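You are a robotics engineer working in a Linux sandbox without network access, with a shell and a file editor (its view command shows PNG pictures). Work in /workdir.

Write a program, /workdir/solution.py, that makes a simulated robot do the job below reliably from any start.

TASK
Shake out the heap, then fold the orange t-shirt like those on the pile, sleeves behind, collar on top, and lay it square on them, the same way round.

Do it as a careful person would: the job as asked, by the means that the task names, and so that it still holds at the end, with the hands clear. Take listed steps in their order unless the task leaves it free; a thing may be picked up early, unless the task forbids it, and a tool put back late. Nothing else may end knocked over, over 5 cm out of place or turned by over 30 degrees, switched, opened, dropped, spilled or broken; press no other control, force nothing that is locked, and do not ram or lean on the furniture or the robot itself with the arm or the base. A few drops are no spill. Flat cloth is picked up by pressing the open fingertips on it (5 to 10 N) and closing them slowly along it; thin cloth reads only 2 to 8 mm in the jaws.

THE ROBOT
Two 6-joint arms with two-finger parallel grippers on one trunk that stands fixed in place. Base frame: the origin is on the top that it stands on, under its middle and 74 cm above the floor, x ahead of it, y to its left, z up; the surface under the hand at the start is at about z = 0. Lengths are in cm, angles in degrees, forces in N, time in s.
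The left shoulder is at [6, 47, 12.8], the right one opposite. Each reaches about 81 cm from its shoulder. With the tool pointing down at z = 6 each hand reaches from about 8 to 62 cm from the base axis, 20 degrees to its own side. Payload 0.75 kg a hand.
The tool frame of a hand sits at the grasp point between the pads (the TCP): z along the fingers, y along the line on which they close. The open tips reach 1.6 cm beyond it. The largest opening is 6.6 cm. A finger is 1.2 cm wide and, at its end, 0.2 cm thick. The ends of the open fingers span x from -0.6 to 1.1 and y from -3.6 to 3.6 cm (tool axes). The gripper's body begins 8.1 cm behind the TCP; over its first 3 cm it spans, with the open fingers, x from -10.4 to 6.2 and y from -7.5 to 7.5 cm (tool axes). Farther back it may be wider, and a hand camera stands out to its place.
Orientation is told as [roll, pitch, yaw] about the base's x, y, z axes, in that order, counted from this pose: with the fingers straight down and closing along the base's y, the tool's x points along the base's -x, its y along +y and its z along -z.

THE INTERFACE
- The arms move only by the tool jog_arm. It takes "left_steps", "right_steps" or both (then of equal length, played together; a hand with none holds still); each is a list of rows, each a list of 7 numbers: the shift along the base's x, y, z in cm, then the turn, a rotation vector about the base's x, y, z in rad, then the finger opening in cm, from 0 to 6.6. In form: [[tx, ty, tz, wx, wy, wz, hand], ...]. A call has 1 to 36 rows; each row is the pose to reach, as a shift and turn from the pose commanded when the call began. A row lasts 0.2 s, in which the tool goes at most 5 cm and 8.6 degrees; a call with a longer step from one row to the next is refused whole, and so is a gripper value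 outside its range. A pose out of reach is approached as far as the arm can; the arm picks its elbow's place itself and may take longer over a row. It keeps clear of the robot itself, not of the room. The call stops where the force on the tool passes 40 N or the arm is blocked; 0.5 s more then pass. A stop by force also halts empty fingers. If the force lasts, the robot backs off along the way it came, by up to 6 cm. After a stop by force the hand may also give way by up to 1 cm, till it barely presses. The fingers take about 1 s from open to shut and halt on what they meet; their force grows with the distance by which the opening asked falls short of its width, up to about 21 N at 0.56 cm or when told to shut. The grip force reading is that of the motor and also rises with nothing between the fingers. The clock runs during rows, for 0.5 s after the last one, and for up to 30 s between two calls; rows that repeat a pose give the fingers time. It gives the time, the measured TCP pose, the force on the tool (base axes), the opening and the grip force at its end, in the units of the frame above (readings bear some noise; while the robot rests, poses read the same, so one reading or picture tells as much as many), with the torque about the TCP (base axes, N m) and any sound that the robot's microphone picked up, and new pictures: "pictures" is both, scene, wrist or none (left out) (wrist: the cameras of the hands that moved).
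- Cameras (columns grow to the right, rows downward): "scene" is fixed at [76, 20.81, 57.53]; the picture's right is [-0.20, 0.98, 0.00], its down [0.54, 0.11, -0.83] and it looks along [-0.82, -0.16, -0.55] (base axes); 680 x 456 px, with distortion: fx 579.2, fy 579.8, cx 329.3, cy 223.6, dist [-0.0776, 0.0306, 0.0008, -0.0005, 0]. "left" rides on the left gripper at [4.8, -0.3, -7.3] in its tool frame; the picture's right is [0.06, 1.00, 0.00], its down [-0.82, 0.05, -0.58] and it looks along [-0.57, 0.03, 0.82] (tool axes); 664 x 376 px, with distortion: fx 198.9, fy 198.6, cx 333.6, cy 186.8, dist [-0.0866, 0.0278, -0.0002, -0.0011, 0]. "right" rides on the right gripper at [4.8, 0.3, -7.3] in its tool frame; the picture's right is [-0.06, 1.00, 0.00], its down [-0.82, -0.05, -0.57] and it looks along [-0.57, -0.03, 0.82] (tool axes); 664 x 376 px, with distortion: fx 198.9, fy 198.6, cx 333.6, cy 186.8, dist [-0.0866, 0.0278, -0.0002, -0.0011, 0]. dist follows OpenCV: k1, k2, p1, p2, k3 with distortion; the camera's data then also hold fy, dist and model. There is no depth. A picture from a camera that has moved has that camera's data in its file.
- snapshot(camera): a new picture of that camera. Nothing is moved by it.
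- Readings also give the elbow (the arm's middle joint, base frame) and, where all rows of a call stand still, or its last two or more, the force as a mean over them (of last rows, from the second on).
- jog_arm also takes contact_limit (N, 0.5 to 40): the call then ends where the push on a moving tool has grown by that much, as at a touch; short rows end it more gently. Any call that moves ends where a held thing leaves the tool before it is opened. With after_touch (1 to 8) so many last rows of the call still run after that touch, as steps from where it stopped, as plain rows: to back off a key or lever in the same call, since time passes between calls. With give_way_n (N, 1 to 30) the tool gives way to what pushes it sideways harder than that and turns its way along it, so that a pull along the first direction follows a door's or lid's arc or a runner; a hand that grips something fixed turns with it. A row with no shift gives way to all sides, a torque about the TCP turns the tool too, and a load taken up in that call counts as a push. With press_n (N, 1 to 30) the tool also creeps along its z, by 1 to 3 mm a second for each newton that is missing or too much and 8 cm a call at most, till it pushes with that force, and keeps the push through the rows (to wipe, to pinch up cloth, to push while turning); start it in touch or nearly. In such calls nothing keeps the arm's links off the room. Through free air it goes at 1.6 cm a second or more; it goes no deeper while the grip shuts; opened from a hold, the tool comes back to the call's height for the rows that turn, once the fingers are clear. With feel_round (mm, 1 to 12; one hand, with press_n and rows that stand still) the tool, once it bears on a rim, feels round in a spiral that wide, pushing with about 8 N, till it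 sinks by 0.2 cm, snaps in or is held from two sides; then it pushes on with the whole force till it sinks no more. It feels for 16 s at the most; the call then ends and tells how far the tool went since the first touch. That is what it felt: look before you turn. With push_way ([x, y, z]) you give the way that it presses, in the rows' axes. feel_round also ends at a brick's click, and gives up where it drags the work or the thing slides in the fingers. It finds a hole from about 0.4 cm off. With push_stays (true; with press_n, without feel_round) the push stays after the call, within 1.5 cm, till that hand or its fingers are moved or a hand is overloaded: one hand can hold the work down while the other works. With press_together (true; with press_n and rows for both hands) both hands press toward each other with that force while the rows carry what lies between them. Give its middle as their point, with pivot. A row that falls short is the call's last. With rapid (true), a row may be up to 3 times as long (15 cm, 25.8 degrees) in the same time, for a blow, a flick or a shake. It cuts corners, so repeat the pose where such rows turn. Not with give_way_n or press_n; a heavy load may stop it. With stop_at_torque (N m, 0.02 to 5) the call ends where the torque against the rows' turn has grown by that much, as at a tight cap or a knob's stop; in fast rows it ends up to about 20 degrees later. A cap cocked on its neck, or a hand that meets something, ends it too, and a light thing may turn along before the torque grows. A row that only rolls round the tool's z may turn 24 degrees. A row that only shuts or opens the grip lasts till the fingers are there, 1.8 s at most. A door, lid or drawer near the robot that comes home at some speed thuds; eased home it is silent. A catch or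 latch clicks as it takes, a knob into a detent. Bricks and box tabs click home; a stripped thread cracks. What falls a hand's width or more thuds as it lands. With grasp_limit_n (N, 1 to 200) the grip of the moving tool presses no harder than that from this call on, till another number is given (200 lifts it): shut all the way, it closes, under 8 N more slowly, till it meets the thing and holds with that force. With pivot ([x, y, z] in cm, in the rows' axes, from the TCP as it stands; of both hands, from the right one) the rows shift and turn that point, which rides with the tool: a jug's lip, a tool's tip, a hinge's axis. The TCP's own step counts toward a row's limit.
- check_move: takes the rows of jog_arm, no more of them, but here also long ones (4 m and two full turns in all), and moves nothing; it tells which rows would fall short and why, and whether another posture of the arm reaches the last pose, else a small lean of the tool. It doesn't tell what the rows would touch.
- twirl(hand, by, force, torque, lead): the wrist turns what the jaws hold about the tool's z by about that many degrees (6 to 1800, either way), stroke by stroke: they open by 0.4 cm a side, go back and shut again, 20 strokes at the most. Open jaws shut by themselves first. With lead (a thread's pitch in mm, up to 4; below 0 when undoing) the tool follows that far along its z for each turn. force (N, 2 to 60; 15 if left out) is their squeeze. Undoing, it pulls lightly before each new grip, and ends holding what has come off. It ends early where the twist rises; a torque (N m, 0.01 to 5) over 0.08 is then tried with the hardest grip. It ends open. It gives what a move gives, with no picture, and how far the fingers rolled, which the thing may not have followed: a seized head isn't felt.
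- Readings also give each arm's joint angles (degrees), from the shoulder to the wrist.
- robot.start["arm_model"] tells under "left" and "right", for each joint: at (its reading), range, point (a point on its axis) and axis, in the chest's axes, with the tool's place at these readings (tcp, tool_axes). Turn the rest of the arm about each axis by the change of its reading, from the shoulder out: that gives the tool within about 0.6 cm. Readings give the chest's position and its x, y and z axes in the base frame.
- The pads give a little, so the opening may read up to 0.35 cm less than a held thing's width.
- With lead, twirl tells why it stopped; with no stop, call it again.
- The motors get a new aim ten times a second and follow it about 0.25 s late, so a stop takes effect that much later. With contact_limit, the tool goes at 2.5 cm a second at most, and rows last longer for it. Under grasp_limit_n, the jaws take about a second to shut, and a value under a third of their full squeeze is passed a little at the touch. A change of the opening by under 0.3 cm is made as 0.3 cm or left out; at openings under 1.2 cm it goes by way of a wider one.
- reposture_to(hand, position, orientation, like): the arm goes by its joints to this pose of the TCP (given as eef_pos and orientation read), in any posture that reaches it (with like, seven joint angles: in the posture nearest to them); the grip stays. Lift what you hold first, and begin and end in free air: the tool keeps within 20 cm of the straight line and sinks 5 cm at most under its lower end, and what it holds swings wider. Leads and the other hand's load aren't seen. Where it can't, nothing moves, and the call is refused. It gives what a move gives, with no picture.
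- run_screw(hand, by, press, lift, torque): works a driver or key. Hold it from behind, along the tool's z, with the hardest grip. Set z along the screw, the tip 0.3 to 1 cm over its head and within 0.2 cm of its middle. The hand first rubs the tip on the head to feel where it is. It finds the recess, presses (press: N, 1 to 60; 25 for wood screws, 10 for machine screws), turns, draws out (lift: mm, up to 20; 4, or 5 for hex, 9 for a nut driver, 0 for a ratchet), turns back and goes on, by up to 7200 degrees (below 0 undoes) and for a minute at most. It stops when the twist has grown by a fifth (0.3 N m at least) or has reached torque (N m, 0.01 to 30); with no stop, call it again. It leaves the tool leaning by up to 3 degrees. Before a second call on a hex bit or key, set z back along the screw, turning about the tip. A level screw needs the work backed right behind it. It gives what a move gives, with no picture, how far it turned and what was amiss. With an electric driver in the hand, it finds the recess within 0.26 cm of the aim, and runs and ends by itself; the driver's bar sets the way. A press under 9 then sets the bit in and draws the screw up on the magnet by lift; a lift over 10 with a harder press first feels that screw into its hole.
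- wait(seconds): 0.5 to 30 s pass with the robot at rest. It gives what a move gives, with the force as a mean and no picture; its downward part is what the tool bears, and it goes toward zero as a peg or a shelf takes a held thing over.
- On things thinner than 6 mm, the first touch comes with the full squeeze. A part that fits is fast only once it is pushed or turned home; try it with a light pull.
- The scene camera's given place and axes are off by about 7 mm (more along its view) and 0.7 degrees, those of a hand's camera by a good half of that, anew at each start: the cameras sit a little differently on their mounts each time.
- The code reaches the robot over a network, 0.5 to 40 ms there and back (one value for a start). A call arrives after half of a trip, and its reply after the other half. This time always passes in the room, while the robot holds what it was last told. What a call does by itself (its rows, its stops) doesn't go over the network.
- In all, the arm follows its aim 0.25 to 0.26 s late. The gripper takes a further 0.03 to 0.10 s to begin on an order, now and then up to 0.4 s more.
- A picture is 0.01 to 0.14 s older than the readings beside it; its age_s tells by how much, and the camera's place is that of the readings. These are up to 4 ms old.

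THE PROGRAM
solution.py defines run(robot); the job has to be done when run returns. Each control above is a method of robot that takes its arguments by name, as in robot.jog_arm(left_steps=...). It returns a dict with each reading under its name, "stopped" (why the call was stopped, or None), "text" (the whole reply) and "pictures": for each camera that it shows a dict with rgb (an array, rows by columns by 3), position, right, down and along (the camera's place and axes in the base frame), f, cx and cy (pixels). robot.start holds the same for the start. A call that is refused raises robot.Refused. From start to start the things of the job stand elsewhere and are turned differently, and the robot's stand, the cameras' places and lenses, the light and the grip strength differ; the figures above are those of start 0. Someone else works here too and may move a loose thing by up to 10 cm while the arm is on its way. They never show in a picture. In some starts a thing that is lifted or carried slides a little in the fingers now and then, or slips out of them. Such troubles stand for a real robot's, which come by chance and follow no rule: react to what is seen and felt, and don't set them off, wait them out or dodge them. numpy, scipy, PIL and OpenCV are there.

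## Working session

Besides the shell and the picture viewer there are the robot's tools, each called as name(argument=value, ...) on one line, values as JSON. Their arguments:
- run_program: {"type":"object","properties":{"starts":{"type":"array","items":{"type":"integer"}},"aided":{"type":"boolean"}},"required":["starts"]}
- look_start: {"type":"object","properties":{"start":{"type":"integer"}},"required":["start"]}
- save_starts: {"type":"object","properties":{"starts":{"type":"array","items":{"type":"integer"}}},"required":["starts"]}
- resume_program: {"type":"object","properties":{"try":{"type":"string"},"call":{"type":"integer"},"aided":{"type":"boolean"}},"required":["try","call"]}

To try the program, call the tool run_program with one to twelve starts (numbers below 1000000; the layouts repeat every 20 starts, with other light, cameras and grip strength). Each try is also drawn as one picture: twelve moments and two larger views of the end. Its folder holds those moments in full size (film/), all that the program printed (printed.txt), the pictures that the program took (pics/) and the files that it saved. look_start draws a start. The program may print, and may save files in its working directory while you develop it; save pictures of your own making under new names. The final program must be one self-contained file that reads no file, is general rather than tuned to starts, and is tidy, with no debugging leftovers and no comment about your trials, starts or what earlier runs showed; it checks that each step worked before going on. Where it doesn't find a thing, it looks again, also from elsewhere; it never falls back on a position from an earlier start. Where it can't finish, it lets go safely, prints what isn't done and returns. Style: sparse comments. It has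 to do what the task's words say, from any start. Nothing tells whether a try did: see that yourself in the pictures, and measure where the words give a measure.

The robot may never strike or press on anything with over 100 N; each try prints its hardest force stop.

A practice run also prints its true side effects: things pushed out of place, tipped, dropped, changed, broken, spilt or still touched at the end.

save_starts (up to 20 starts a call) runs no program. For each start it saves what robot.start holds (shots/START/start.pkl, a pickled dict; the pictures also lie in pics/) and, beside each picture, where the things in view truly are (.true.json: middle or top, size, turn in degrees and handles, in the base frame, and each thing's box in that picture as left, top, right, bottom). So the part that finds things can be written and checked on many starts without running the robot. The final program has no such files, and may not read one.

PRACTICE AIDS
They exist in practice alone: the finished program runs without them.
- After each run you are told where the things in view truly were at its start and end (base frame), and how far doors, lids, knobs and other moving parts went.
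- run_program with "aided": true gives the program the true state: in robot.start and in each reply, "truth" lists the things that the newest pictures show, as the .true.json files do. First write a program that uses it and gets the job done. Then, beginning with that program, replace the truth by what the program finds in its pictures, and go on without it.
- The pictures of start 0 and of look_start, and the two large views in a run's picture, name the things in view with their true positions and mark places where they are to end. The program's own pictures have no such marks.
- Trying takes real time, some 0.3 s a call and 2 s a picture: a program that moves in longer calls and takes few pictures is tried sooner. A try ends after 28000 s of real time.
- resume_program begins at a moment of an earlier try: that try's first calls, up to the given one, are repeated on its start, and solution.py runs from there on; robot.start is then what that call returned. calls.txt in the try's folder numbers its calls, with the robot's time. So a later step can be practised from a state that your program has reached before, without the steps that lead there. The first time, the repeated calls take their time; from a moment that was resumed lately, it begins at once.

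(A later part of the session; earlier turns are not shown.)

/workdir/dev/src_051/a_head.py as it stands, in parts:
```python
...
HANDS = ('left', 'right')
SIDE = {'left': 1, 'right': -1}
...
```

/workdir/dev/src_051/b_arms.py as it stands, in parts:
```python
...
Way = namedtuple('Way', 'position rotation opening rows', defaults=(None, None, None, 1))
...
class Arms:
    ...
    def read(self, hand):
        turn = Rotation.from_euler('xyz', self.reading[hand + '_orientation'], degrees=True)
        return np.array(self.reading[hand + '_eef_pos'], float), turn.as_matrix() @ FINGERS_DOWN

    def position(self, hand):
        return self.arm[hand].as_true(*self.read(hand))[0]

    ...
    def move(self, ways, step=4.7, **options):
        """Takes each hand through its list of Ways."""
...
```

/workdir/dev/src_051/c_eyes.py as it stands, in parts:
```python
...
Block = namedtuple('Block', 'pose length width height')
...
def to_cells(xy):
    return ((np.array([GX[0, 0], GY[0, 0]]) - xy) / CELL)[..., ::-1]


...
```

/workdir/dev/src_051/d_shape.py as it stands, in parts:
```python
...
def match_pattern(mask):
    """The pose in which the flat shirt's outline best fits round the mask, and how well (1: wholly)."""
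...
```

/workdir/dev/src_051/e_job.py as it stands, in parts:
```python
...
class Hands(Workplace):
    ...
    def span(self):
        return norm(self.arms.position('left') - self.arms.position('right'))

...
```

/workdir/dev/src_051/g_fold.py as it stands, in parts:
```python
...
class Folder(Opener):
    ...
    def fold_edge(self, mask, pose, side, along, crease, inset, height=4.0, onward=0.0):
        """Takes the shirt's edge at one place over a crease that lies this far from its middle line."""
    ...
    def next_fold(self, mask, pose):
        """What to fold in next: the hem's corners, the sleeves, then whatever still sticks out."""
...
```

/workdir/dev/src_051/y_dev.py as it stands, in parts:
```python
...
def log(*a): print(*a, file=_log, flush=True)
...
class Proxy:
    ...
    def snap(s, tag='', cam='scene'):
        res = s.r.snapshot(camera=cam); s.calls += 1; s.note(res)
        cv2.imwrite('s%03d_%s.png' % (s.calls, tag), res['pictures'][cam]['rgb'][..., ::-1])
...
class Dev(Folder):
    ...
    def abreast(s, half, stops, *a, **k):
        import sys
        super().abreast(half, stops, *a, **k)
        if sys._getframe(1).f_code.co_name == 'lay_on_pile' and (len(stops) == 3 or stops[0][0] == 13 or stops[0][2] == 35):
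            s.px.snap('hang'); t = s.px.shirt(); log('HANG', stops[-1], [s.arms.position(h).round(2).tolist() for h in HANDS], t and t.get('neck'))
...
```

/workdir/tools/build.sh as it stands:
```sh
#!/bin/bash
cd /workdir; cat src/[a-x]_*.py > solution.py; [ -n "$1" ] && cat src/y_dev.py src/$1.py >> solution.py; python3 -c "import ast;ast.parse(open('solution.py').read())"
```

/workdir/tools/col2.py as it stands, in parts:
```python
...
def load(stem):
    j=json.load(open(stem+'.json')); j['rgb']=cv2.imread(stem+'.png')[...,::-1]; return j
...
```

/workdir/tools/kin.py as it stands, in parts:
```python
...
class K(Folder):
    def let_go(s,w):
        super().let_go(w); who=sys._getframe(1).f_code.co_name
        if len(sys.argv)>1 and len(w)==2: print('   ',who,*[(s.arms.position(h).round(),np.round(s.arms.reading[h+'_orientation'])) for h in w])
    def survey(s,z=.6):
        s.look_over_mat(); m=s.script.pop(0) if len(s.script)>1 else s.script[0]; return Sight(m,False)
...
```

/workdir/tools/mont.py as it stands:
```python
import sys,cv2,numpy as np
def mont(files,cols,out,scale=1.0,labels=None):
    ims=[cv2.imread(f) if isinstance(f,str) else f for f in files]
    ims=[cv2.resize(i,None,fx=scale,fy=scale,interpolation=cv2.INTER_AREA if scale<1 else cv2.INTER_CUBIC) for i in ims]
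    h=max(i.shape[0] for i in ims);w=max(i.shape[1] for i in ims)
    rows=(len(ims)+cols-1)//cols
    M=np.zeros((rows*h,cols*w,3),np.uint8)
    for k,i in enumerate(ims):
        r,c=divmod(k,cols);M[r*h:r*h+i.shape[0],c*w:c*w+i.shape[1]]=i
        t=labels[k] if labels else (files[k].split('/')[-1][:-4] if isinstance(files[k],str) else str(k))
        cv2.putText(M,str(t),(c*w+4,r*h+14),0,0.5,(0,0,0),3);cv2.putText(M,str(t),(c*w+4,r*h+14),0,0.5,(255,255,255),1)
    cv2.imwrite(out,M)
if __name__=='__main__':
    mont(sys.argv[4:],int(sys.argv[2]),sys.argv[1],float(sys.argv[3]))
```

View /workdir/v/b.png

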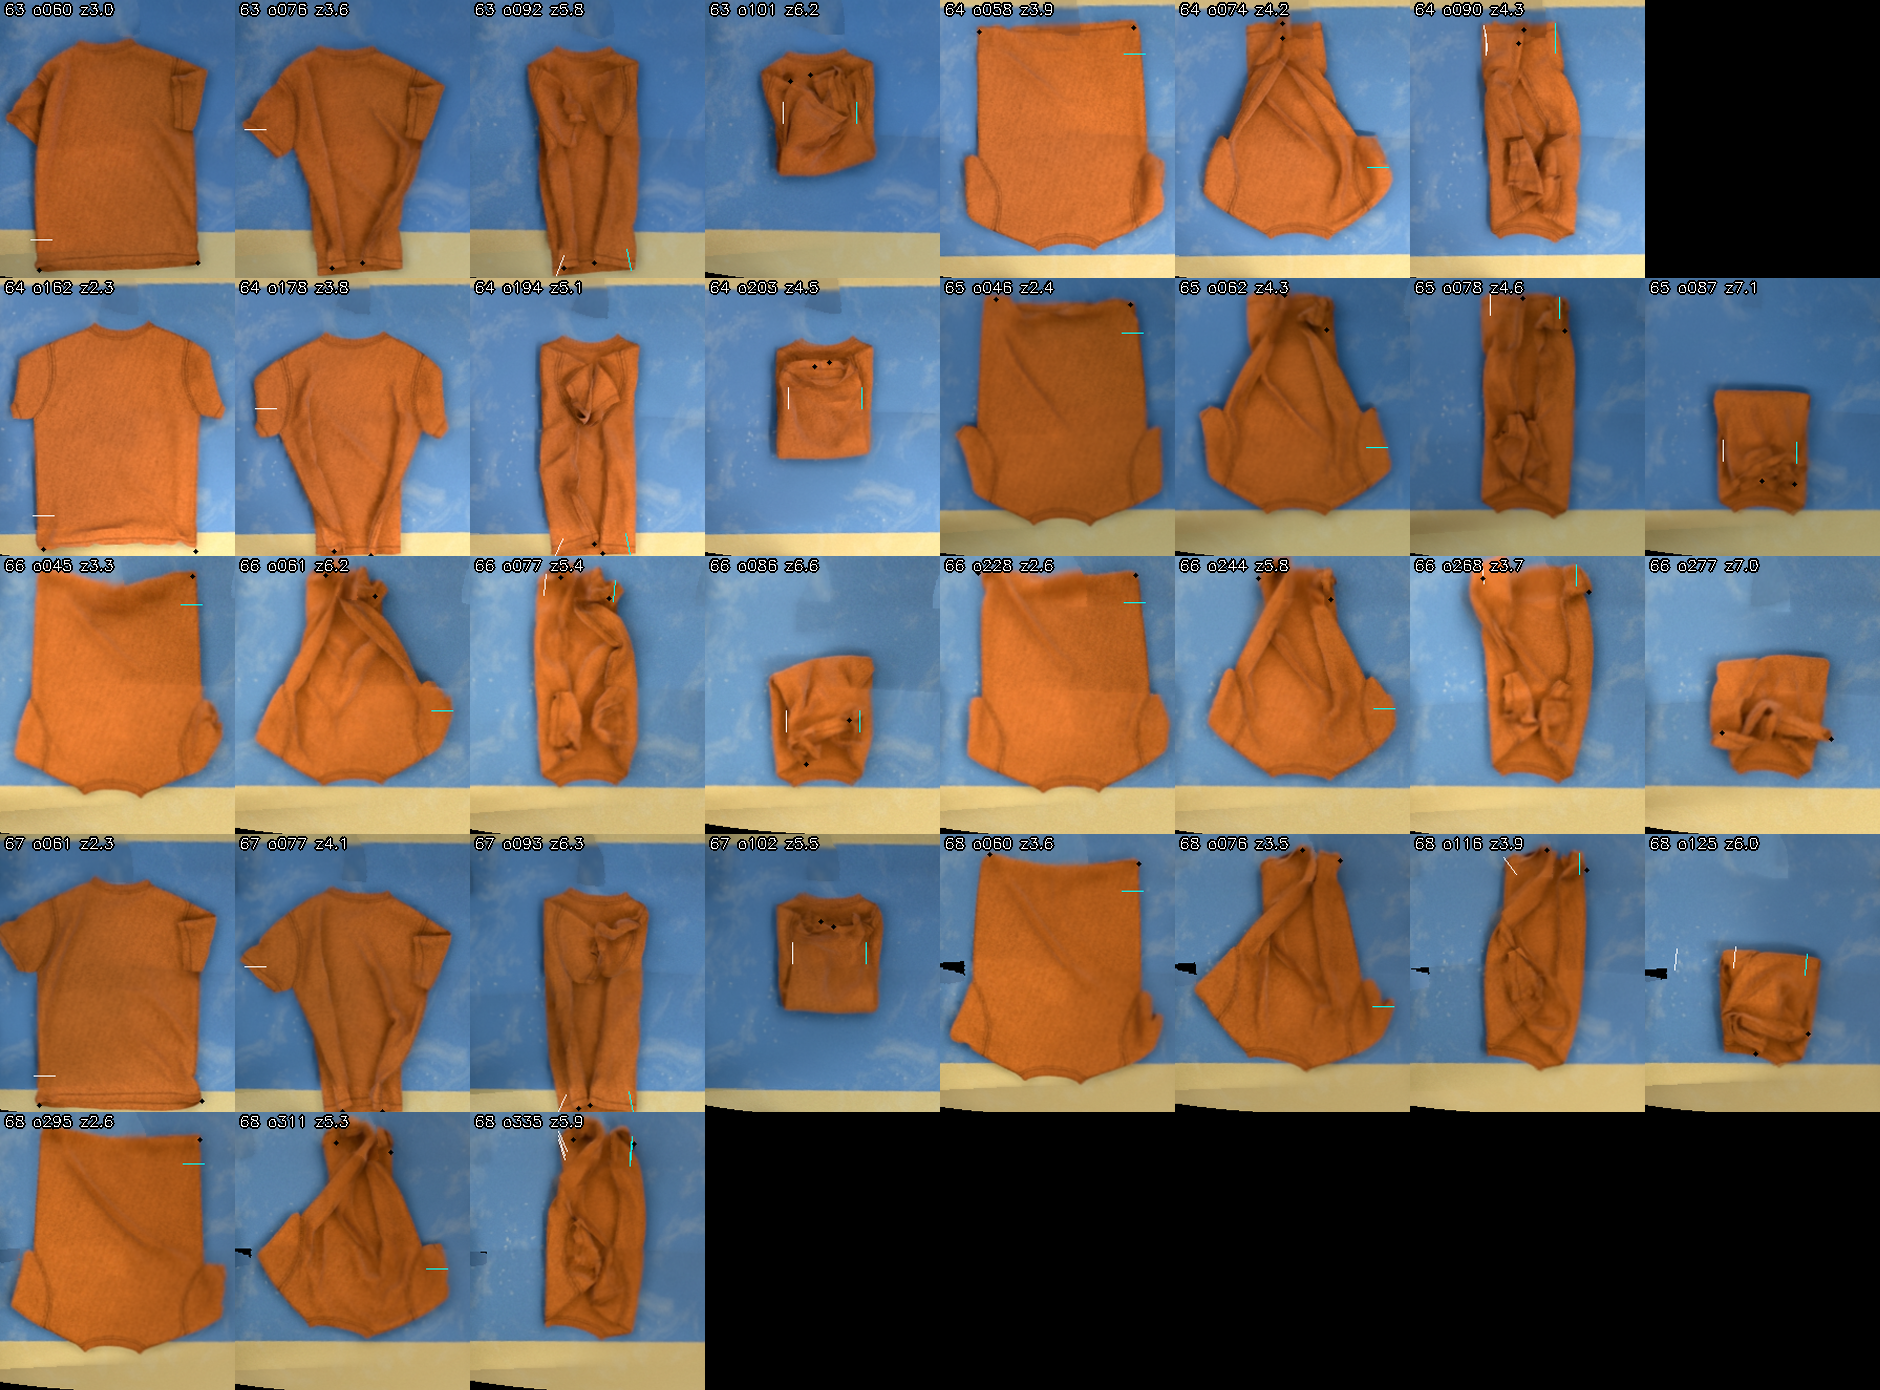

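View /workdir/v/a.png

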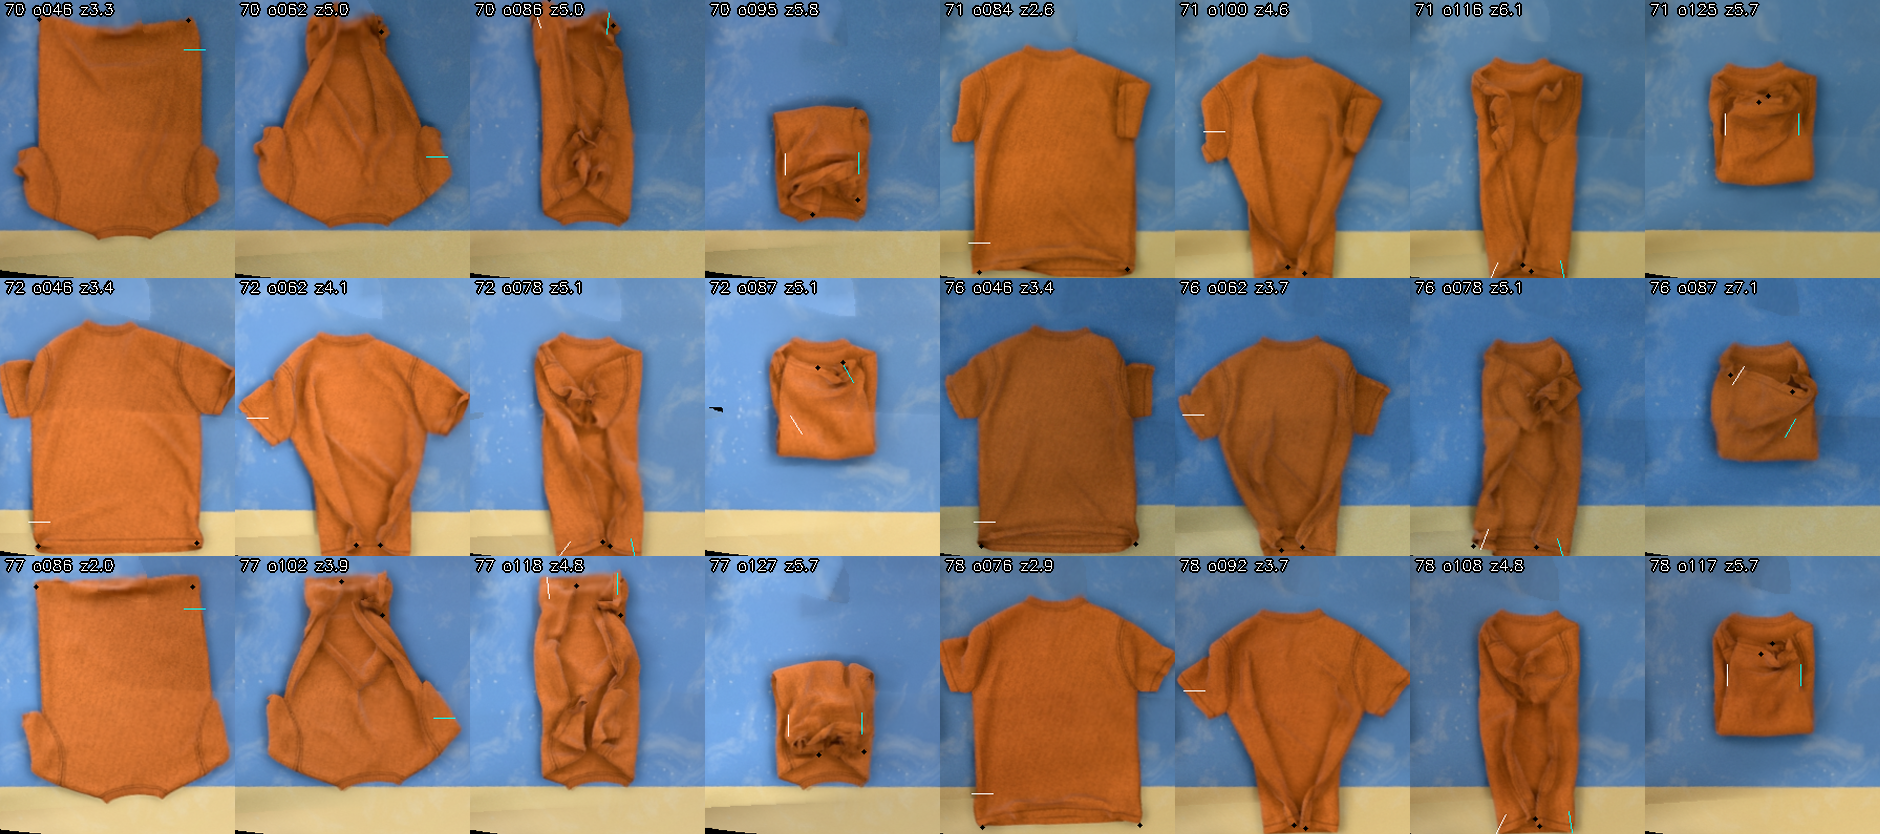

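```bash
cd /workdir && for k in 64 65 66 68 70 77 72 76; do echo "== $k $(grep -h PLACES runs/051_start$k/log.txt | cut -c1-110)"; python3 - $k <<'E'
import sys,re
L=open(f'runs/051_start{sys.argv[1]}/log.txt').read().split('\n')
i=[n for n,l in enumerate(L) if l.startswith('FOLD')][0]
sel=[l for l in L[max(0,i-24):i] if re.search(r'\[(draw_down|let_go|pinch)\]',l)]
for l in sel[-5:]: print(re.sub(r' r=\d+| t=\S+','',l)[:140])
E
done
```

```text
== 64 PLACES [37.4 -2.2  0.5 47.8 54.8] [ 0.8 -0.2  0.7 -2.3 -1.7  0.6] [-1.5 -0.3 -0.1  4.3 -0.4  1.2] Block(pose=a
#47 [pinch] n=9 l [49.  10.7  1.8] [  1   2 -90] F[ 1 -2  7] w0.43 | r [ 49.5 -17.1   1.8] [-2  4 94] F[-1  2  6] w0.29
#48 [pinch] n=2 l [48.7 11.1  2.9] [ -1   4 -90] F[ 4 -3 -1] w0.43 | r [ 49.1 -17.4   2.7] [ 0  5 94] F[ 2  2 -3] w0.36
#54 [draw_down] n=21 l [37.  10.9 15.1] [  0 -23 -87] F[-4  4 -1] w0.41 | r [ 37.1 -17.4  14.6] [ -2 -22  91] F[-5 -3  0] w0.36
#55 [draw_down] n=6 l [54.  10.4  2.1] [  0 -14 -87] F[-11   7  -1] w0.41 | r [ 54.1 -16.9   1.7] [ -2 -12  90] F[-8 -4  1] w0.36
#56 [let_go] n=10 l [58.8 10.9 12.3] [ 13 -20 -88] F[11 -8  1] w2.98 | r [ 59.3 -17.9  11.6] [ -5 -18  89] F[12  5  0] w2.98
== 65 PLACES [42.   2.7  0.4 48.1 55.2] [-2.5  0.3  0.1  6.6 -0.4 -1.7] [ 0.2  0.3 -0.2 -1.4  1.2  3.6] Block(pose=a
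#35 [pinch] n=9 l [48.4 11.7  2.2] [ -3  -6 -94] F[-4  2  6] w0.52 | r [ 45.6 -13.5   1.8] [ 0 -2 87] F[0 2 7] w0.44
#36 [pinch] n=2 l [48.  11.9  3.3] [ -5  -5 -94] F[ 3 -3 -2] w0.47 | r [ 45.3 -14.    2.8] [ 2  0 87] F[ 1  1 -4] w0.42
#42 [draw_down] n=21 l [37.8 13.1 16.3] [ -5 -30 -82] F[-4  3  0] w0.44 | r [ 37.8 -12.6  15.7] [ -1 -28  89] F[-5 -4 -2] w0.42
#43 [draw_down] n=6 l [55.  12.9  3. ] [ -4 -22 -82] F[-9  4  0] w0.44 | r [ 54.7 -12.4   2.6] [ -1 -18  89] F[-9 -6  0] w0.42
#44 [let_go] n=10 l [59.7 13.6 13.3] [  6 -26 -85] F[11 -6  1] w3.02 | r [ 59.7 -12.9  13.1] [-10 -25  90] F[13  6  1] w2.99
== 66 PLACES [42.2 -2.7 -0.4 48.1 55.2] [-0.1 -0.7  0.1  0.  -1.4 -1.6] [-0.7 -0.5 -0.2  1.2 -0.4  5. ] Block(pose=a
#34 [pinch] n=9 l [48.2  9.2  1.9] [ -2   1 -97] F[-5  4  5] w0.37 | r [ 44.1 -18.1   1.8] [ 0  2 91] F[0 2 7] w1.03
#35 [pinch] n=2 l [48.   9.4  3.4] [ -3   2 -97] F[-5  4 -1] w0.37 | r [ 43.9 -18.6   3.2] [ 2  3 91] F[ 0  1 -4] w0.37
#41 [draw_down] n=21 l [37.4 14.  14.9] [ -1 -24 -88] F[-4  2 -1] w0.37 | r [ 36.6 -13.2  14.8] [ -1 -24  92] F[-3 -4 -2] w0.41
#42 [draw_down] n=6 l [54.  13.4  2. ] [ -1 -16 -88] F[-9  4  3] w0.37 | r [ 54.2 -12.7   1.8] [ -2 -15  93] F[-9 -4  4] w0.41
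#43 [let_go] n=10 l [59.1 14.1 11.8] [  8 -20 -88] F[14 -8  2] w3.01 | r [ 59.4 -13.8  11.8] [ -8 -25  92] F[13  6  1] w2.99
== 68 PLACES [42.3 -7.4 -0.  47.8 54.8] [ 0.6 -0.7  0.2 -1.5 -2.6 -1.7] [-0.7  0.3 -0.   1.5 -0.6 -0.3] Block(pose=a
#49 [pinch] n=2 l [45.4  4.7  2.4] [ -2 -12 -93] F[-1  2 -3] w0.42 | r [ 44.8 -23.8   3.3] [ 1  2 92] F[ 0  0 -5] w0.38
#55 [draw_down] n=24 l [ 9.3  2.1 43.7] [-19 -52 -92] F[ 2 -6  6] w0.4 | r [  8.5 -23.7  46.2] [  0 -53  88] F[1 0 5] w0.38
#56 [draw_down] n=12 l [36.6  4.4 14.3] [ -1 -23 -90] F[-4  6 -2] w0.4 | r [ 37.  -24.4  14.6] [  1 -24  87] F[-4 -1 -1] w0.38
#57 [draw_down] n=6 l [53.3  3.7  1.6] [  5 -18 -90] F[-10   8   2] w0.4 | r [ 54.3 -23.2   2.8] [  0 -15  87] F[-8 -2  0] w0.38
#58 [let_go] n=10 l [58.3  3.6 11.4] [ 23 -26 -91] F[ 12 -10   1] w2.97 | r [ 59.3 -24.4  12.9] [ -1 -14  86] F[ 0 -1 -3] w3.04
== 70 PLACES [42.  -7.4  0.2 47.5 54.4] [ 0.9 -0.3  0.6 -3.  -0.9  0.7] [-0.9 -0.3 -0.1  1.9 -0.   1.9] Block(pose=a
#35 [pinch] n=9 l [46.1 10.2  1.8] [  2   2 -91] F[-2  1  9] w0.46 | r [ 45.6 -16.5   1.7] [ 0  2 94] F[3 1 7] w0.78
#36 [pinch] n=2 l [46.  10.6  2.8] [  0   3 -91] F[-2  2 -3] w0.42 | r [ 45.3 -16.8   3. ] [ 1  3 94] F[ 0  0 -4] w0.49
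#42 [draw_down] n=22 l [37.4  9.2 14.9] [  1 -23 -88] F[-4  4 -1] w0.42 | r [ 37.  -17.2  14.6] [ -1 -24  90] F[-4 -3 -1] w0.49
#43 [draw_down] n=6 l [54.5  9.1  2.4] [  1 -14 -87] F[-11   8   1] w0.42 | r [ 54.3 -16.6   1.9] [ -2 -14  90] F[-9 -4  2] w0.49
#44 [let_go] n=10 l [59.7  9.7 12.5] [ 16 -21 -88] F[12 -8  1] w2.98 | r [ 59.3 -17.4  12. ] [ -6 -19  89] F[14  5  1] w3.02
== 77 PLACES [42.2 -7.4  0.2 47.9 55.1] [ 0.5 -0.1  0.6 -1.  -0.5 -0.5] [ 0.1 -0.1 -0.2  0.7 -1.3 -0.9] Block(pose=a
#75 [pinch] n=9 l [46.9 10.3  1.8] [  1   0 -98] F[ 2 -1  8] w0.89 | r [ 44.1 -17.3   1.8] [ 0  2 84] F[0 2 6] w0.59
#76 [pinch] n=2 l [46.7 10.7  3.1] [ -1   2 -97] F[-2  2 -3] w0.41 | r [ 43.7 -17.8   3.2] [ 2  3 84] F[ 4  2 -3] w0.44
#82 [draw_down] n=21 l [37.5  9.8 15.3] [  0 -25 -87] F[-5  4 -1] w0.41 | r [ 36.7 -18.1  14.9] [  2 -24  85] F[-4 -2  0] w0.44
#83 [draw_down] n=6 l [54.6  9.4  2.3] [  1 -15 -88] F[-12   8   0] w0.41 | r [ 54.2 -17.8   2. ] [  1 -15  86] F[-3 -1  3] w0.48
#84 [let_go] n=10 l [59.1  9.9 12.7] [ 16 -23 -89] F[13 -9  2] w2.96 | r [ 59.1 -18.4  12.2] [ -6 -14  85] F[ 5  2 -1] w3.03
== 72 PLACES [42.1 -7.9 -0.4 48.5 55.8] [ 0.6 -0.8  0.2 -2.8 -0.8 -0.6] [-0.9 -0.1  0.   1.3  1.6  1.8] Block(pose=a
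#35 [pinch] n=9 l [51.1  1.4  1.3] [  1 -41 -99] F[ 3 -3  9] w0.5 | r [ 49.  -26.4   1.8] [-2  0 88] F[0 1 7] w0.62
#36 [pinch] n=2 l [50.9  2.   1.4] [ -2 -39 -97] F[ 1 -1 -3] w0.34 | r [ 48.6 -26.7   3.1] [ 0  1 88] F[ 2  1 -4] w0.36
#42 [draw_down] n=29 l [30.5  4.5 13.8] [  1 -22 -89] F[ 5 -8  0] w0.34 | r [ 30.8 -24.3  15.1] [ -2 -25  90] F[ 5  3 -1] w0.36
#43 [draw_down] n=6 l [14.2  4.4  3. ] [ -6 -15 -89] F[-1  0  3] w0.34 | r [ 14.1 -24.2   2.8] [ -3 -17  90] F[ 2  4 -1] w0.36
#44 [let_go] n=10 l [ 9.8  5.5 13.4] [-21 -14 -88] F[ 0  0 -3] w3.0 | r [  9.6 -25.2  14.3] [  3 -17  90] F[ 0  1 -3] w3.0
== 76 PLACES [42.3 -6.8  0.5 47.  53.8] [ 0.8  0.3  0.6 -1.2 -0.5  2.8] [-2.7 -1.3  0.9 10.4 -2.5 -1.6] Block(pose=a
#35 [pinch] n=9 l [45.7 10.3  1.8] [  1   0 -83] F[-1  0  7] w0.74 | r [ 49.5 -16.8   1.7] [ -3  10 100] F[2 3 8] w0.77
#36 [pinch] n=2 l [45.4 10.7  2.9] [  0   2 -83] F[ 0  0 -4] w0.34 | r [ 49.2 -17.2   3. ] [ -1  11 100] F[ 7  6 -2] w0.42
#42 [draw_down] n=32 l [30.7  6.1 15.1] [ -1 -25 -85] F[ 4 -6  1] w0.34 | r [ 30.9 -21.4  13.4] [ -3 -16  92] F[4 4 0] w0.41
#43 [draw_down] n=6 l [13.7  6.6  4.3] [ -6 -17 -86] F[ 0 -1  3] w0.34 | r [ 14.3 -20.5   2.7] [ -6 -11  96] F[0 2 2] w0.41
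#44 [let_go] n=10 l [ 9.2  7.8 14.8] [-20 -18 -84] F[-1  0 -4] w3.05 | r [ 10.7 -22.1  13.4] [  3 -10  94] F[ 0  0 -3] w2.96
```

```bash
cd /workdir && cat > src/z2.py <<'E'
def restore(job, run, survey, pile=None):
    d = '/workdir/runs/' + run; D = pickle.load(open(f'{d}/{survey}.pkl', 'rb'))
    l = [l for l in open(d + '/log.txt') if l.startswith('PLACES')][0]
    g = [np.array(x.split(), float) for x in re.findall(r'\[([^\]]*)\]', l)[:3]]
    job.mat, job.lane = D['mat'], D['lane']; job.arms.arm['left'].offsets, job.arms.arm['right'].offsets = g[1:3]
    job.pile = Block(*D['pile'])
    return D
def variant():
    L = open('/tmp/v.txt').read().strip().split('\n'); open('/tmp/v.txt', 'w').write('\n'.join(L[1:] or L)); log('VARIANT', L[0]); return eval(L[0])
def run(robot):
    V = variant(); job = Dev(robot); D = restore(job, *V['src'])
    half = job.span() / 2
    job.abreast(half, [(49.5, 4.5 + V.get('up', 0), 16)] + [(x, z, 16) for x, z in V['stops']])
    job.px.snap('a')
    if 'ways' in V:
        job.arms.move({h: [Way(job.arms.position(h) + [dx, dy * SIDE[h], dz], opening=o, rows=n) for dx, dy, dz, o, n in V['ways']] for h in HANDS})
    else: job.let_go({h: np.array([V['wipe'], 0.8 * SIDE[h]]) for h in HANDS})
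    job.px.snap('b')
    mask = job.survey().mask; pose = match_pattern(mask)[0]
    for i in range(V.get('folds', 0)):
        f = list(job.next_fold(mask, pose)); f[1] = V.get('along', f[1])
        job.fold_edge(mask, pose, *f); mask = job.survey(1.0).mask
E
tools/build.sh z2; ls runs/051_start70/o*.pkl | head -4; sed -n 40,44p runs/051_start70/calls.txt; cat > /tmp/v.txt <<'E'
dict(src=('051_start70','o032'),stops=[(54.5,2.4)],wipe=4.5)
dict(src=('051_start70','o032'),up=1.5,stops=[(55,4.2)],wipe=3)
dict(src=('051_start70','o032'),up=2,stops=[(57,5),(55,2.6)],wipe=-1.5)
dict(src=('051_start70','o032'),up=1,stops=[(55,3.4)],ways=[(0,0,0,4.5,4),(0,1,10,4.5,1)])
E
```

```text
runs/051_start70/o008.pkl
runs/051_start70/o019.pkl
runs/051_start70/o032.pkl
runs/051_start70/o046.pkl
40 105.1 s jog_arm
41 107.4 s jog_arm
42 112.3 s jog_arm
43 114.4 s jog_arm
44 117.0 s jog_arm
```

resume_program(try="051_start70", call=42, aided=true)

```text
start 70: the program ran to its end; ended at 122 s after 6 calls; force stops 0; side effects: none; picture: runs/052_start70/film.png
truly, at the start (base frame, cm): orange t-shirt middle [29.2, -4.2, 3.2], its own corners (two of the hem, then the upper outer ends) [[28.3, -7.5, 0.1], [27.0, -1.7, 0.2], [27.1, 7.8, 0.1], [34.4, -8.8, 0.1]], the middle of its top edge [28.2, -2.5, 5.5], 19% lying open; trailer nozzle middle [35.0, -38.8, 1.7], turned -90.0 degrees; trailer lid middle [40.8, -38.8, 1.3], turned -90.0 degrees; nozzle cap middle [30.2, -38.8, 1.0], turned -90.0 degrees; slip trailer bottle middle [48.5, -38.8, 4.2], turned -90.0 degrees; folded orange t-shirt middle [34.6, 35.4, 3.1], turned -83.0 degrees; folded orange t-shirt middle [34.8, 35.0, 1.0], turned -86.0 degrees; purple towel middle [40.4, -55.8, 2.4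], its own corners [[32.3, -57.5, 0.7], [42.9, -48.2, 0.8], [54.0, -58.1, 0.7], [34.3, -66.0, 1.0]], 30% lying open; teal tray middle [42.0, -56.5, 2.0], turned 0.0 degrees
truly, at the end (base frame, cm): orange t-shirt middle [36.8, -4.5, 0.6], its own corners (two of the hem, then the upper outer ends) [[56.3, 11.9, 0.2], [58.1, -17.9, 0.2], [25.8, -19.5, 0.1], [26.6, 12.1, 0.1]], the middle of its top edge [16.8, -5.5, 0.2], 88% lying open; nozzle cap middle [30.2, -38.8, 1.0], turned -90.0 degrees; folded orange t-shirt middle [34.6, 35.4, 3.1], turned -83.0 degrees; trailer nozzle middle [35.0, -38.8, 1.7], turned -90.0 degrees; folded orange t-shirt middle [34.8, 35.0, 1.0], turned -86.0 degrees; trailer lid middle [40.8, -38.8, 1.3], turned -90.0 degrees
```

resume_program(try="051_start70", call=42, aided=true)

```text
start 70: the program ran to its end; ended at 122 s after 6 calls; force stops 0; side effects: none; picture: runs/053_start70/film.png
truly, at the start (base frame, cm): orange t-shirt middle [29.2, -4.2, 3.2], its own corners (two of the hem, then the upper outer ends) [[28.3, -7.5, 0.1], [27.0, -1.7, 0.2], [27.1, 7.8, 0.1], [34.4, -8.8, 0.1]], the middle of its top edge [28.2, -2.5, 5.5], 19% lying open; trailer nozzle middle [35.0, -38.8, 1.7], turned -90.0 degrees; trailer lid middle [40.8, -38.8, 1.3], turned -90.0 degrees; nozzle cap middle [30.2, -38.8, 1.0], turned -90.0 degrees; slip trailer bottle middle [48.5, -38.8, 4.2], turned -90.0 degrees; folded orange t-shirt middle [34.6, 35.4, 3.1], turned -83.0 degrees; folded orange t-shirt middle [34.8, 35.0, 1.0], turned -86.0 degrees; purple towel middle [40.4, -55.8, 2.4], its own corners [[32.3, -57.5, 0.7], [42.9, -48.2, 0.8], [54.0, -58.1, 0.7], [34.3, -66.0, 1.0]], 30% lying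 open; teal tray middle [42.0, -56.5, 2.0], turned 0.0 degrees
truly, at the end (base frame, cm): orange t-shirt middle [36.1, -4.3, 0.6], its own corners (two of the hem, then the upper outer ends) [[57.3, 11.7, 0.2], [57.0, -18.4, 0.2], [24.7, -18.9, 0.1], [26.8, 12.3, 0.1]], the middle of its top edge [16.1, -4.6, 0.2], 88% lying open; nozzle cap middle [30.2, -38.8, 1.0], turned -90.0 degrees; folded orange t-shirt middle [34.6, 35.4, 3.1], turned -83.0 degrees; folded orange t-shirt middle [34.8, 35.0, 1.0], turned -86.0 degrees; trailer nozzle middle [35.0, -38.8, 1.7], turned -90.0 degrees; trailer lid middle [40.8, -38.8, 1.3], turned -90.0 degrees
```

resume_program(try="051_start70", call=42, aided=true)

```text
start 70: the program ran to its end; ended at 122 s after 6 calls; force stops 0; side effects: none; picture: runs/054_start70/film.png
truly, at the start (base frame, cm): orange t-shirt middle [29.2, -4.2, 3.2], its own corners (two of the hem, then the upper outer ends) [[28.3, -7.5, 0.1], [27.0, -1.7, 0.2], [27.1, 7.8, 0.1], [34.4, -8.8, 0.1]], the middle of its top edge [28.2, -2.5, 5.5], 19% lying open; trailer nozzle middle [35.0, -38.8, 1.7], turned -90.0 degrees; trailer lid middle [40.8, -38.8, 1.3], turned -90.0 degrees; nozzle cap middle [30.2, -38.8, 1.0], turned -90.0 degrees; slip trailer bottle middle [48.5, -38.8, 4.2], turned -90.0 degrees; folded orange t-shirt middle [34.6, 35.4, 3.1], turned -83.0 degrees; folded orange t-shirt middle [34.8, 35.0, 1.0], turned -86.0 degrees; purple towel middle [40.4, -55.8, 2.4], its own corners [[32.3, -57.5, 0.7], [42.9, -48.2, 0.8], [54.0, -58.1, 0.7], [34.3, -66.0, 1.0]], 30% lying open; teal tray middle [42.0, -56.5, 2.0], turned 0.0 degrees
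truly, at the end (base frame, cm): orange t-shirt middle [37.1, -4.3, 0.6], its own corners (two of the hem, then the upper outer ends) [[56.9, 11.9, 0.3], [55.7, -18.9, 0.2], [25.9, -18.9, 0.1], [27.8, 12.6, 0.1]], the middle of its top edge [17.4, -4.6, 0.2], 86% lying open; nozzle cap middle [30.2, -38.8, 1.0], turned -90.0 degrees; folded orange t-shirt middle [34.6, 35.4, 3.1], turned -83.0 degrees; trailer nozzle middle [35.0, -38.8, 1.7], turned -90.0 degrees; folded orange t-shirt middle [34.8, 35.0, 1.0], turned -86.0 degrees; trailer lid middle [40.8, -38.8, 1.3], turned -90.0 degrees
```

resume_program(try="051_start70", call=42, aided=true)

```text
start 70: the program ran to its end; ended at 122 s after 6 calls; force stops 0; side effects: none; picture: runs/055_start70/film.png
truly, at the start (base frame, cm): orange t-shirt middle [29.2, -4.2, 3.2], its own corners (two of the hem, then the upper outer ends) [[28.3, -7.5, 0.1], [27.0, -1.7, 0.2], [27.1, 7.8, 0.1], [34.4, -8.8, 0.1]], the middle of its top edge [28.2, -2.5, 5.5], 19% lying open; trailer nozzle middle [35.0, -38.8, 1.7], turned -90.0 degrees; trailer lid middle [40.8, -38.8, 1.3], turned -90.0 degrees; nozzle cap middle [30.2, -38.8, 1.0], turned -90.0 degrees; slip trailer bottle middle [48.5, -38.8, 4.2], turned -90.0 degrees; folded orange t-shirt middle [34.6, 35.4, 3.1], turned -83.0 degrees; folded orange t-shirt middle [34.8, 35.0, 1.0], turned -86.0 degrees; purple towel middle [40.4, -55.8, 2.4], its own corners [[32.3, -57.5, 0.7], [42.9, -48.2, 0.8], [54.0, -58.1, 0.7], [34.3, -66.0, 1.0]], 30% lying open; teal tray middle [42.0, -56.5, 2.0], turned 0.0 degrees
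truly, at the end (base frame, cm): orange t-shirt middle [35.9, -4.3, 0.6], its own corners (two of the hem, then the upper outer ends) [[57.1, 11.3, 0.7], [56.4, -18.2, 0.2], [24.6, -19.0, 0.1], [26.6, 12.3, 0.1]], the middle of its top edge [16.0, -4.7, 0.2], 88% lying open; nozzle cap middle [30.2, -38.8, 1.0], turned -90.0 degrees; folded orange t-shirt middle [34.6, 35.4, 3.1], turned -83.0 degrees; trailer nozzle middle [35.0, -38.8, 1.7], turned -90.0 degrees; folded orange t-shirt middle [34.8, 35.0, 1.0], turned -86.0 degrees; trailer lid middle [40.8, -38.8, 1.3], turned -90.0 degrees
```

```bash
cd /workdir && cat > tools/rel.py <<'E'
exec(open('/workdir/tools/data.py').read())
ims=[];n=[];C=0
for r in sys.argv[1:]:
    d=glob.glob('runs/%s_*'%r)[0]; row=[]
    print(r,open(d+'/log.txt').readline().strip())
    for f in sorted(glob.glob(d+'/s*_[ab].png')): row.append(cv2.imread(f))
    for f in sorted(glob.glob(d+'/o*.png')):
        im=cv2.imread(f); D=pickle.load(open(f[:-3]+'pkl','rb')); y0=int(to_cells(np.array([0,D['lane']]))[0])
        for p in D['truth']['own_corners'][:2]: cv2.circle(im,tuple(int(v) for v in np.round(to_cells(np.array(p[:2])))),1,(0,0,0),-1)
        row.append(cv2.resize(im[50:250,y0-112:y0+112],None,fx=2.28,fy=2.28,interpolation=cv2.INTER_CUBIC)); print('   ',D['truth']['own_corners'][:2],D['truth']['top_z'],D['truth']['lies_open'])
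    if os.environ.get('S'): row=row[2:]
    ims+=row; n+=[r]*len(row); C=len(row)
mont(ims,int(os.environ.get('C',C)),'v/a.png',float(os.environ.get('Z',.75)),n)
E
python3 tools/rel.py 052 053 054 055
```

```text
052 VARIANT dict(src=('051_start70','o032'),stops=[(54.5,2.4)],wipe=4.5)
    [[56.3, 11.9, 0.2], [58.1, -17.9, 0.2]] 3.2 0.88
053 VARIANT dict(src=('051_start70','o032'),up=1.5,stops=[(55,4.2)],wipe=3)
    [[57.3, 11.7, 0.2], [57.0, -18.4, 0.2]] 3.3 0.88
054 VARIANT dict(src=('051_start70','o032'),up=2,stops=[(57,5),(55,2.6)],wipe=-1.5)
    [[56.9, 11.9, 0.3], [55.7, -18.9, 0.2]] 3.2 0.86
055 VARIANT dict(src=('051_start70','o032'),up=1,stops=[(55,3.4)],ways=[(0,0,0,4.5,4),(0,1,10,4.5,1)])
    [[57.1, 11.3, 0.7], [56.4, -18.2, 0.2]] 3.3 0.88
```

View /workdir/v/a.png

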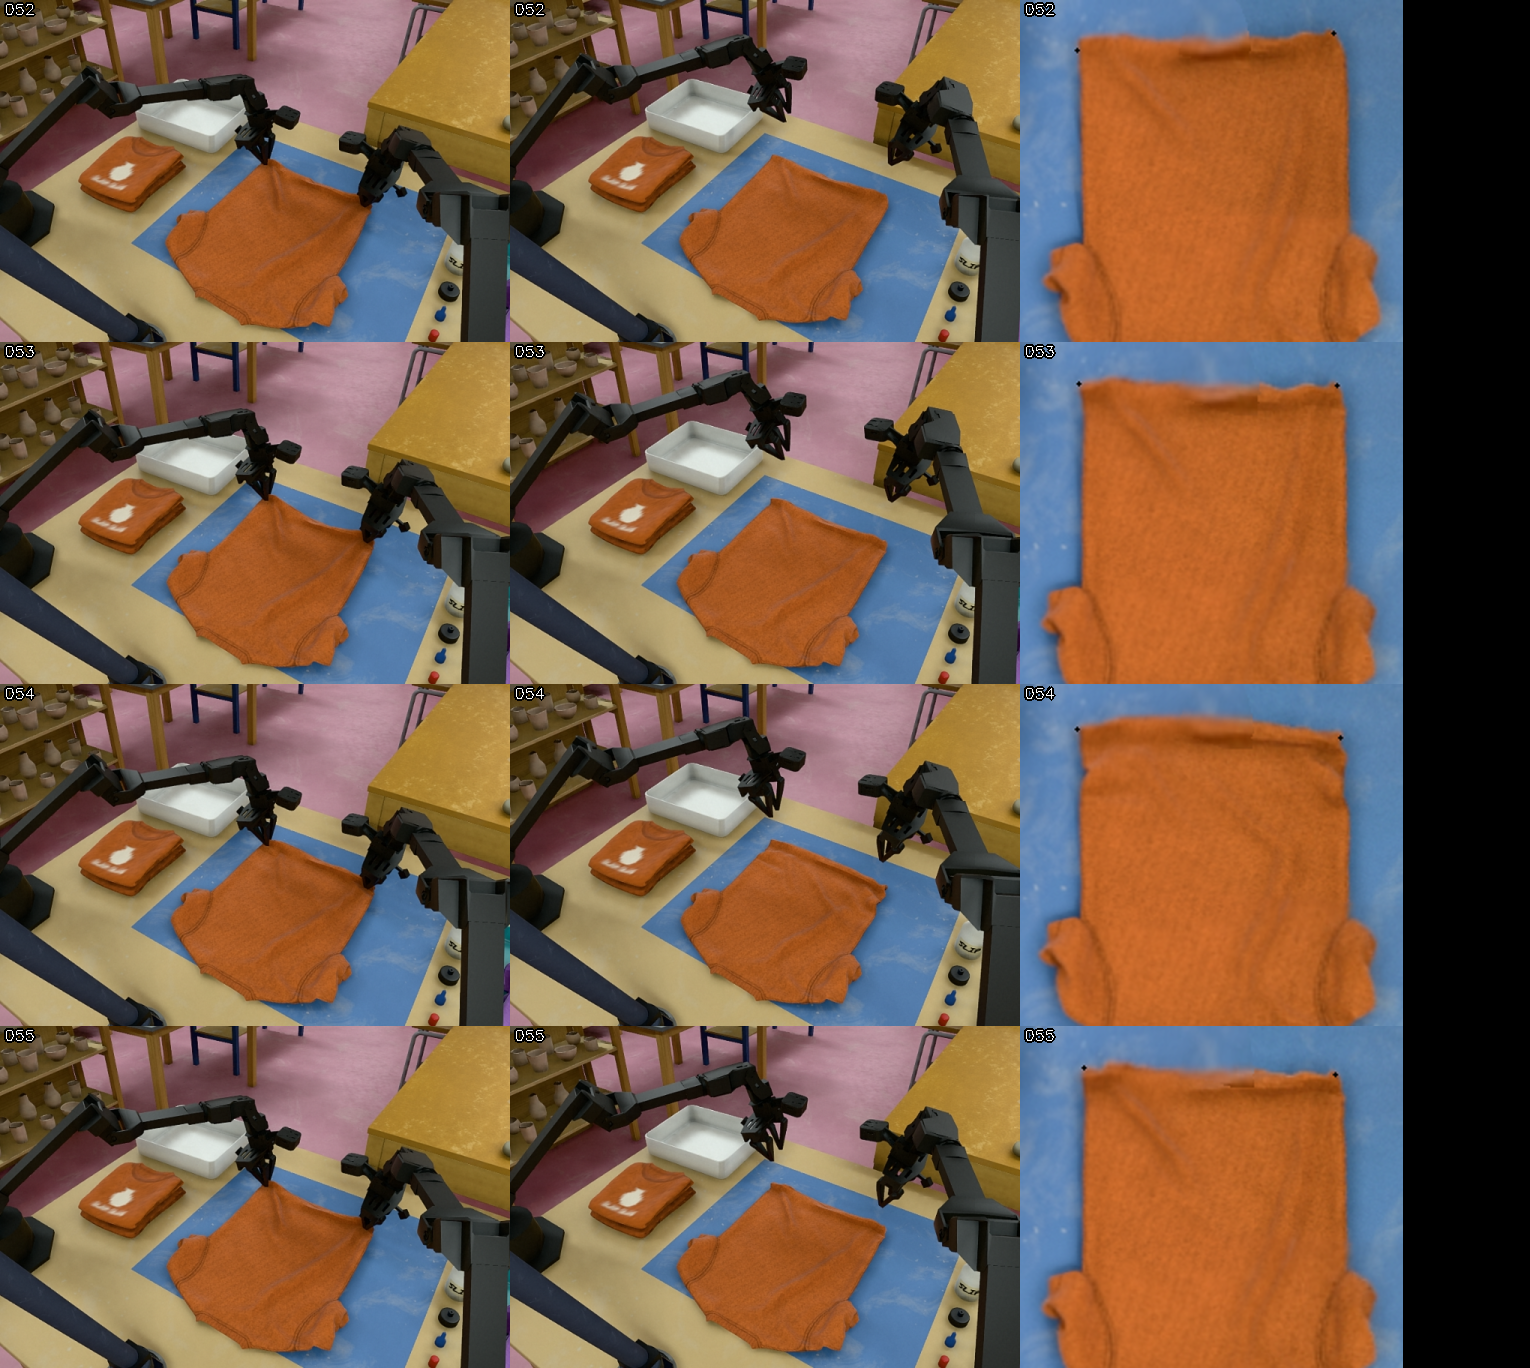

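```bash
cd /workdir && ls runs/052_start70/pics | head -20; python3 - <<'E'
exec(open('/workdir/tools/data.py').read())
ims=[]
for r in ('052','055'):
  d=f'runs/{r}_start70'
  for f in sorted(glob.glob(d+'/s*_[ab].png')): ims.append(cv2.resize(cv2.imread(f)[180:310,320:540],None,fx=3,fy=3,interpolation=cv2.INTER_CUBIC))
  L=sorted(glob.glob(d+'/pics/*_left.png')+glob.glob(d+'/pics/*_right.png'))
  for f in L[-4:]: ims.append(cv2.resize(cv2.imread(f)[60:320,110:550],None,fx=1.5,fy=1.5,interpolation=cv2.INTER_CUBIC))
mont(ims,3,'v/a.png',1,['']*len(ims))
E
```

```text
060_left.json
060_left.png
060_right.json
060_right.png
063_scene.json
063_scene.png
065_scene.json
065_scene.png
066_left.json
066_left.png
066_right.json
066_right.png
067_left.json
067_left.png
067_right.json
067_right.png
```

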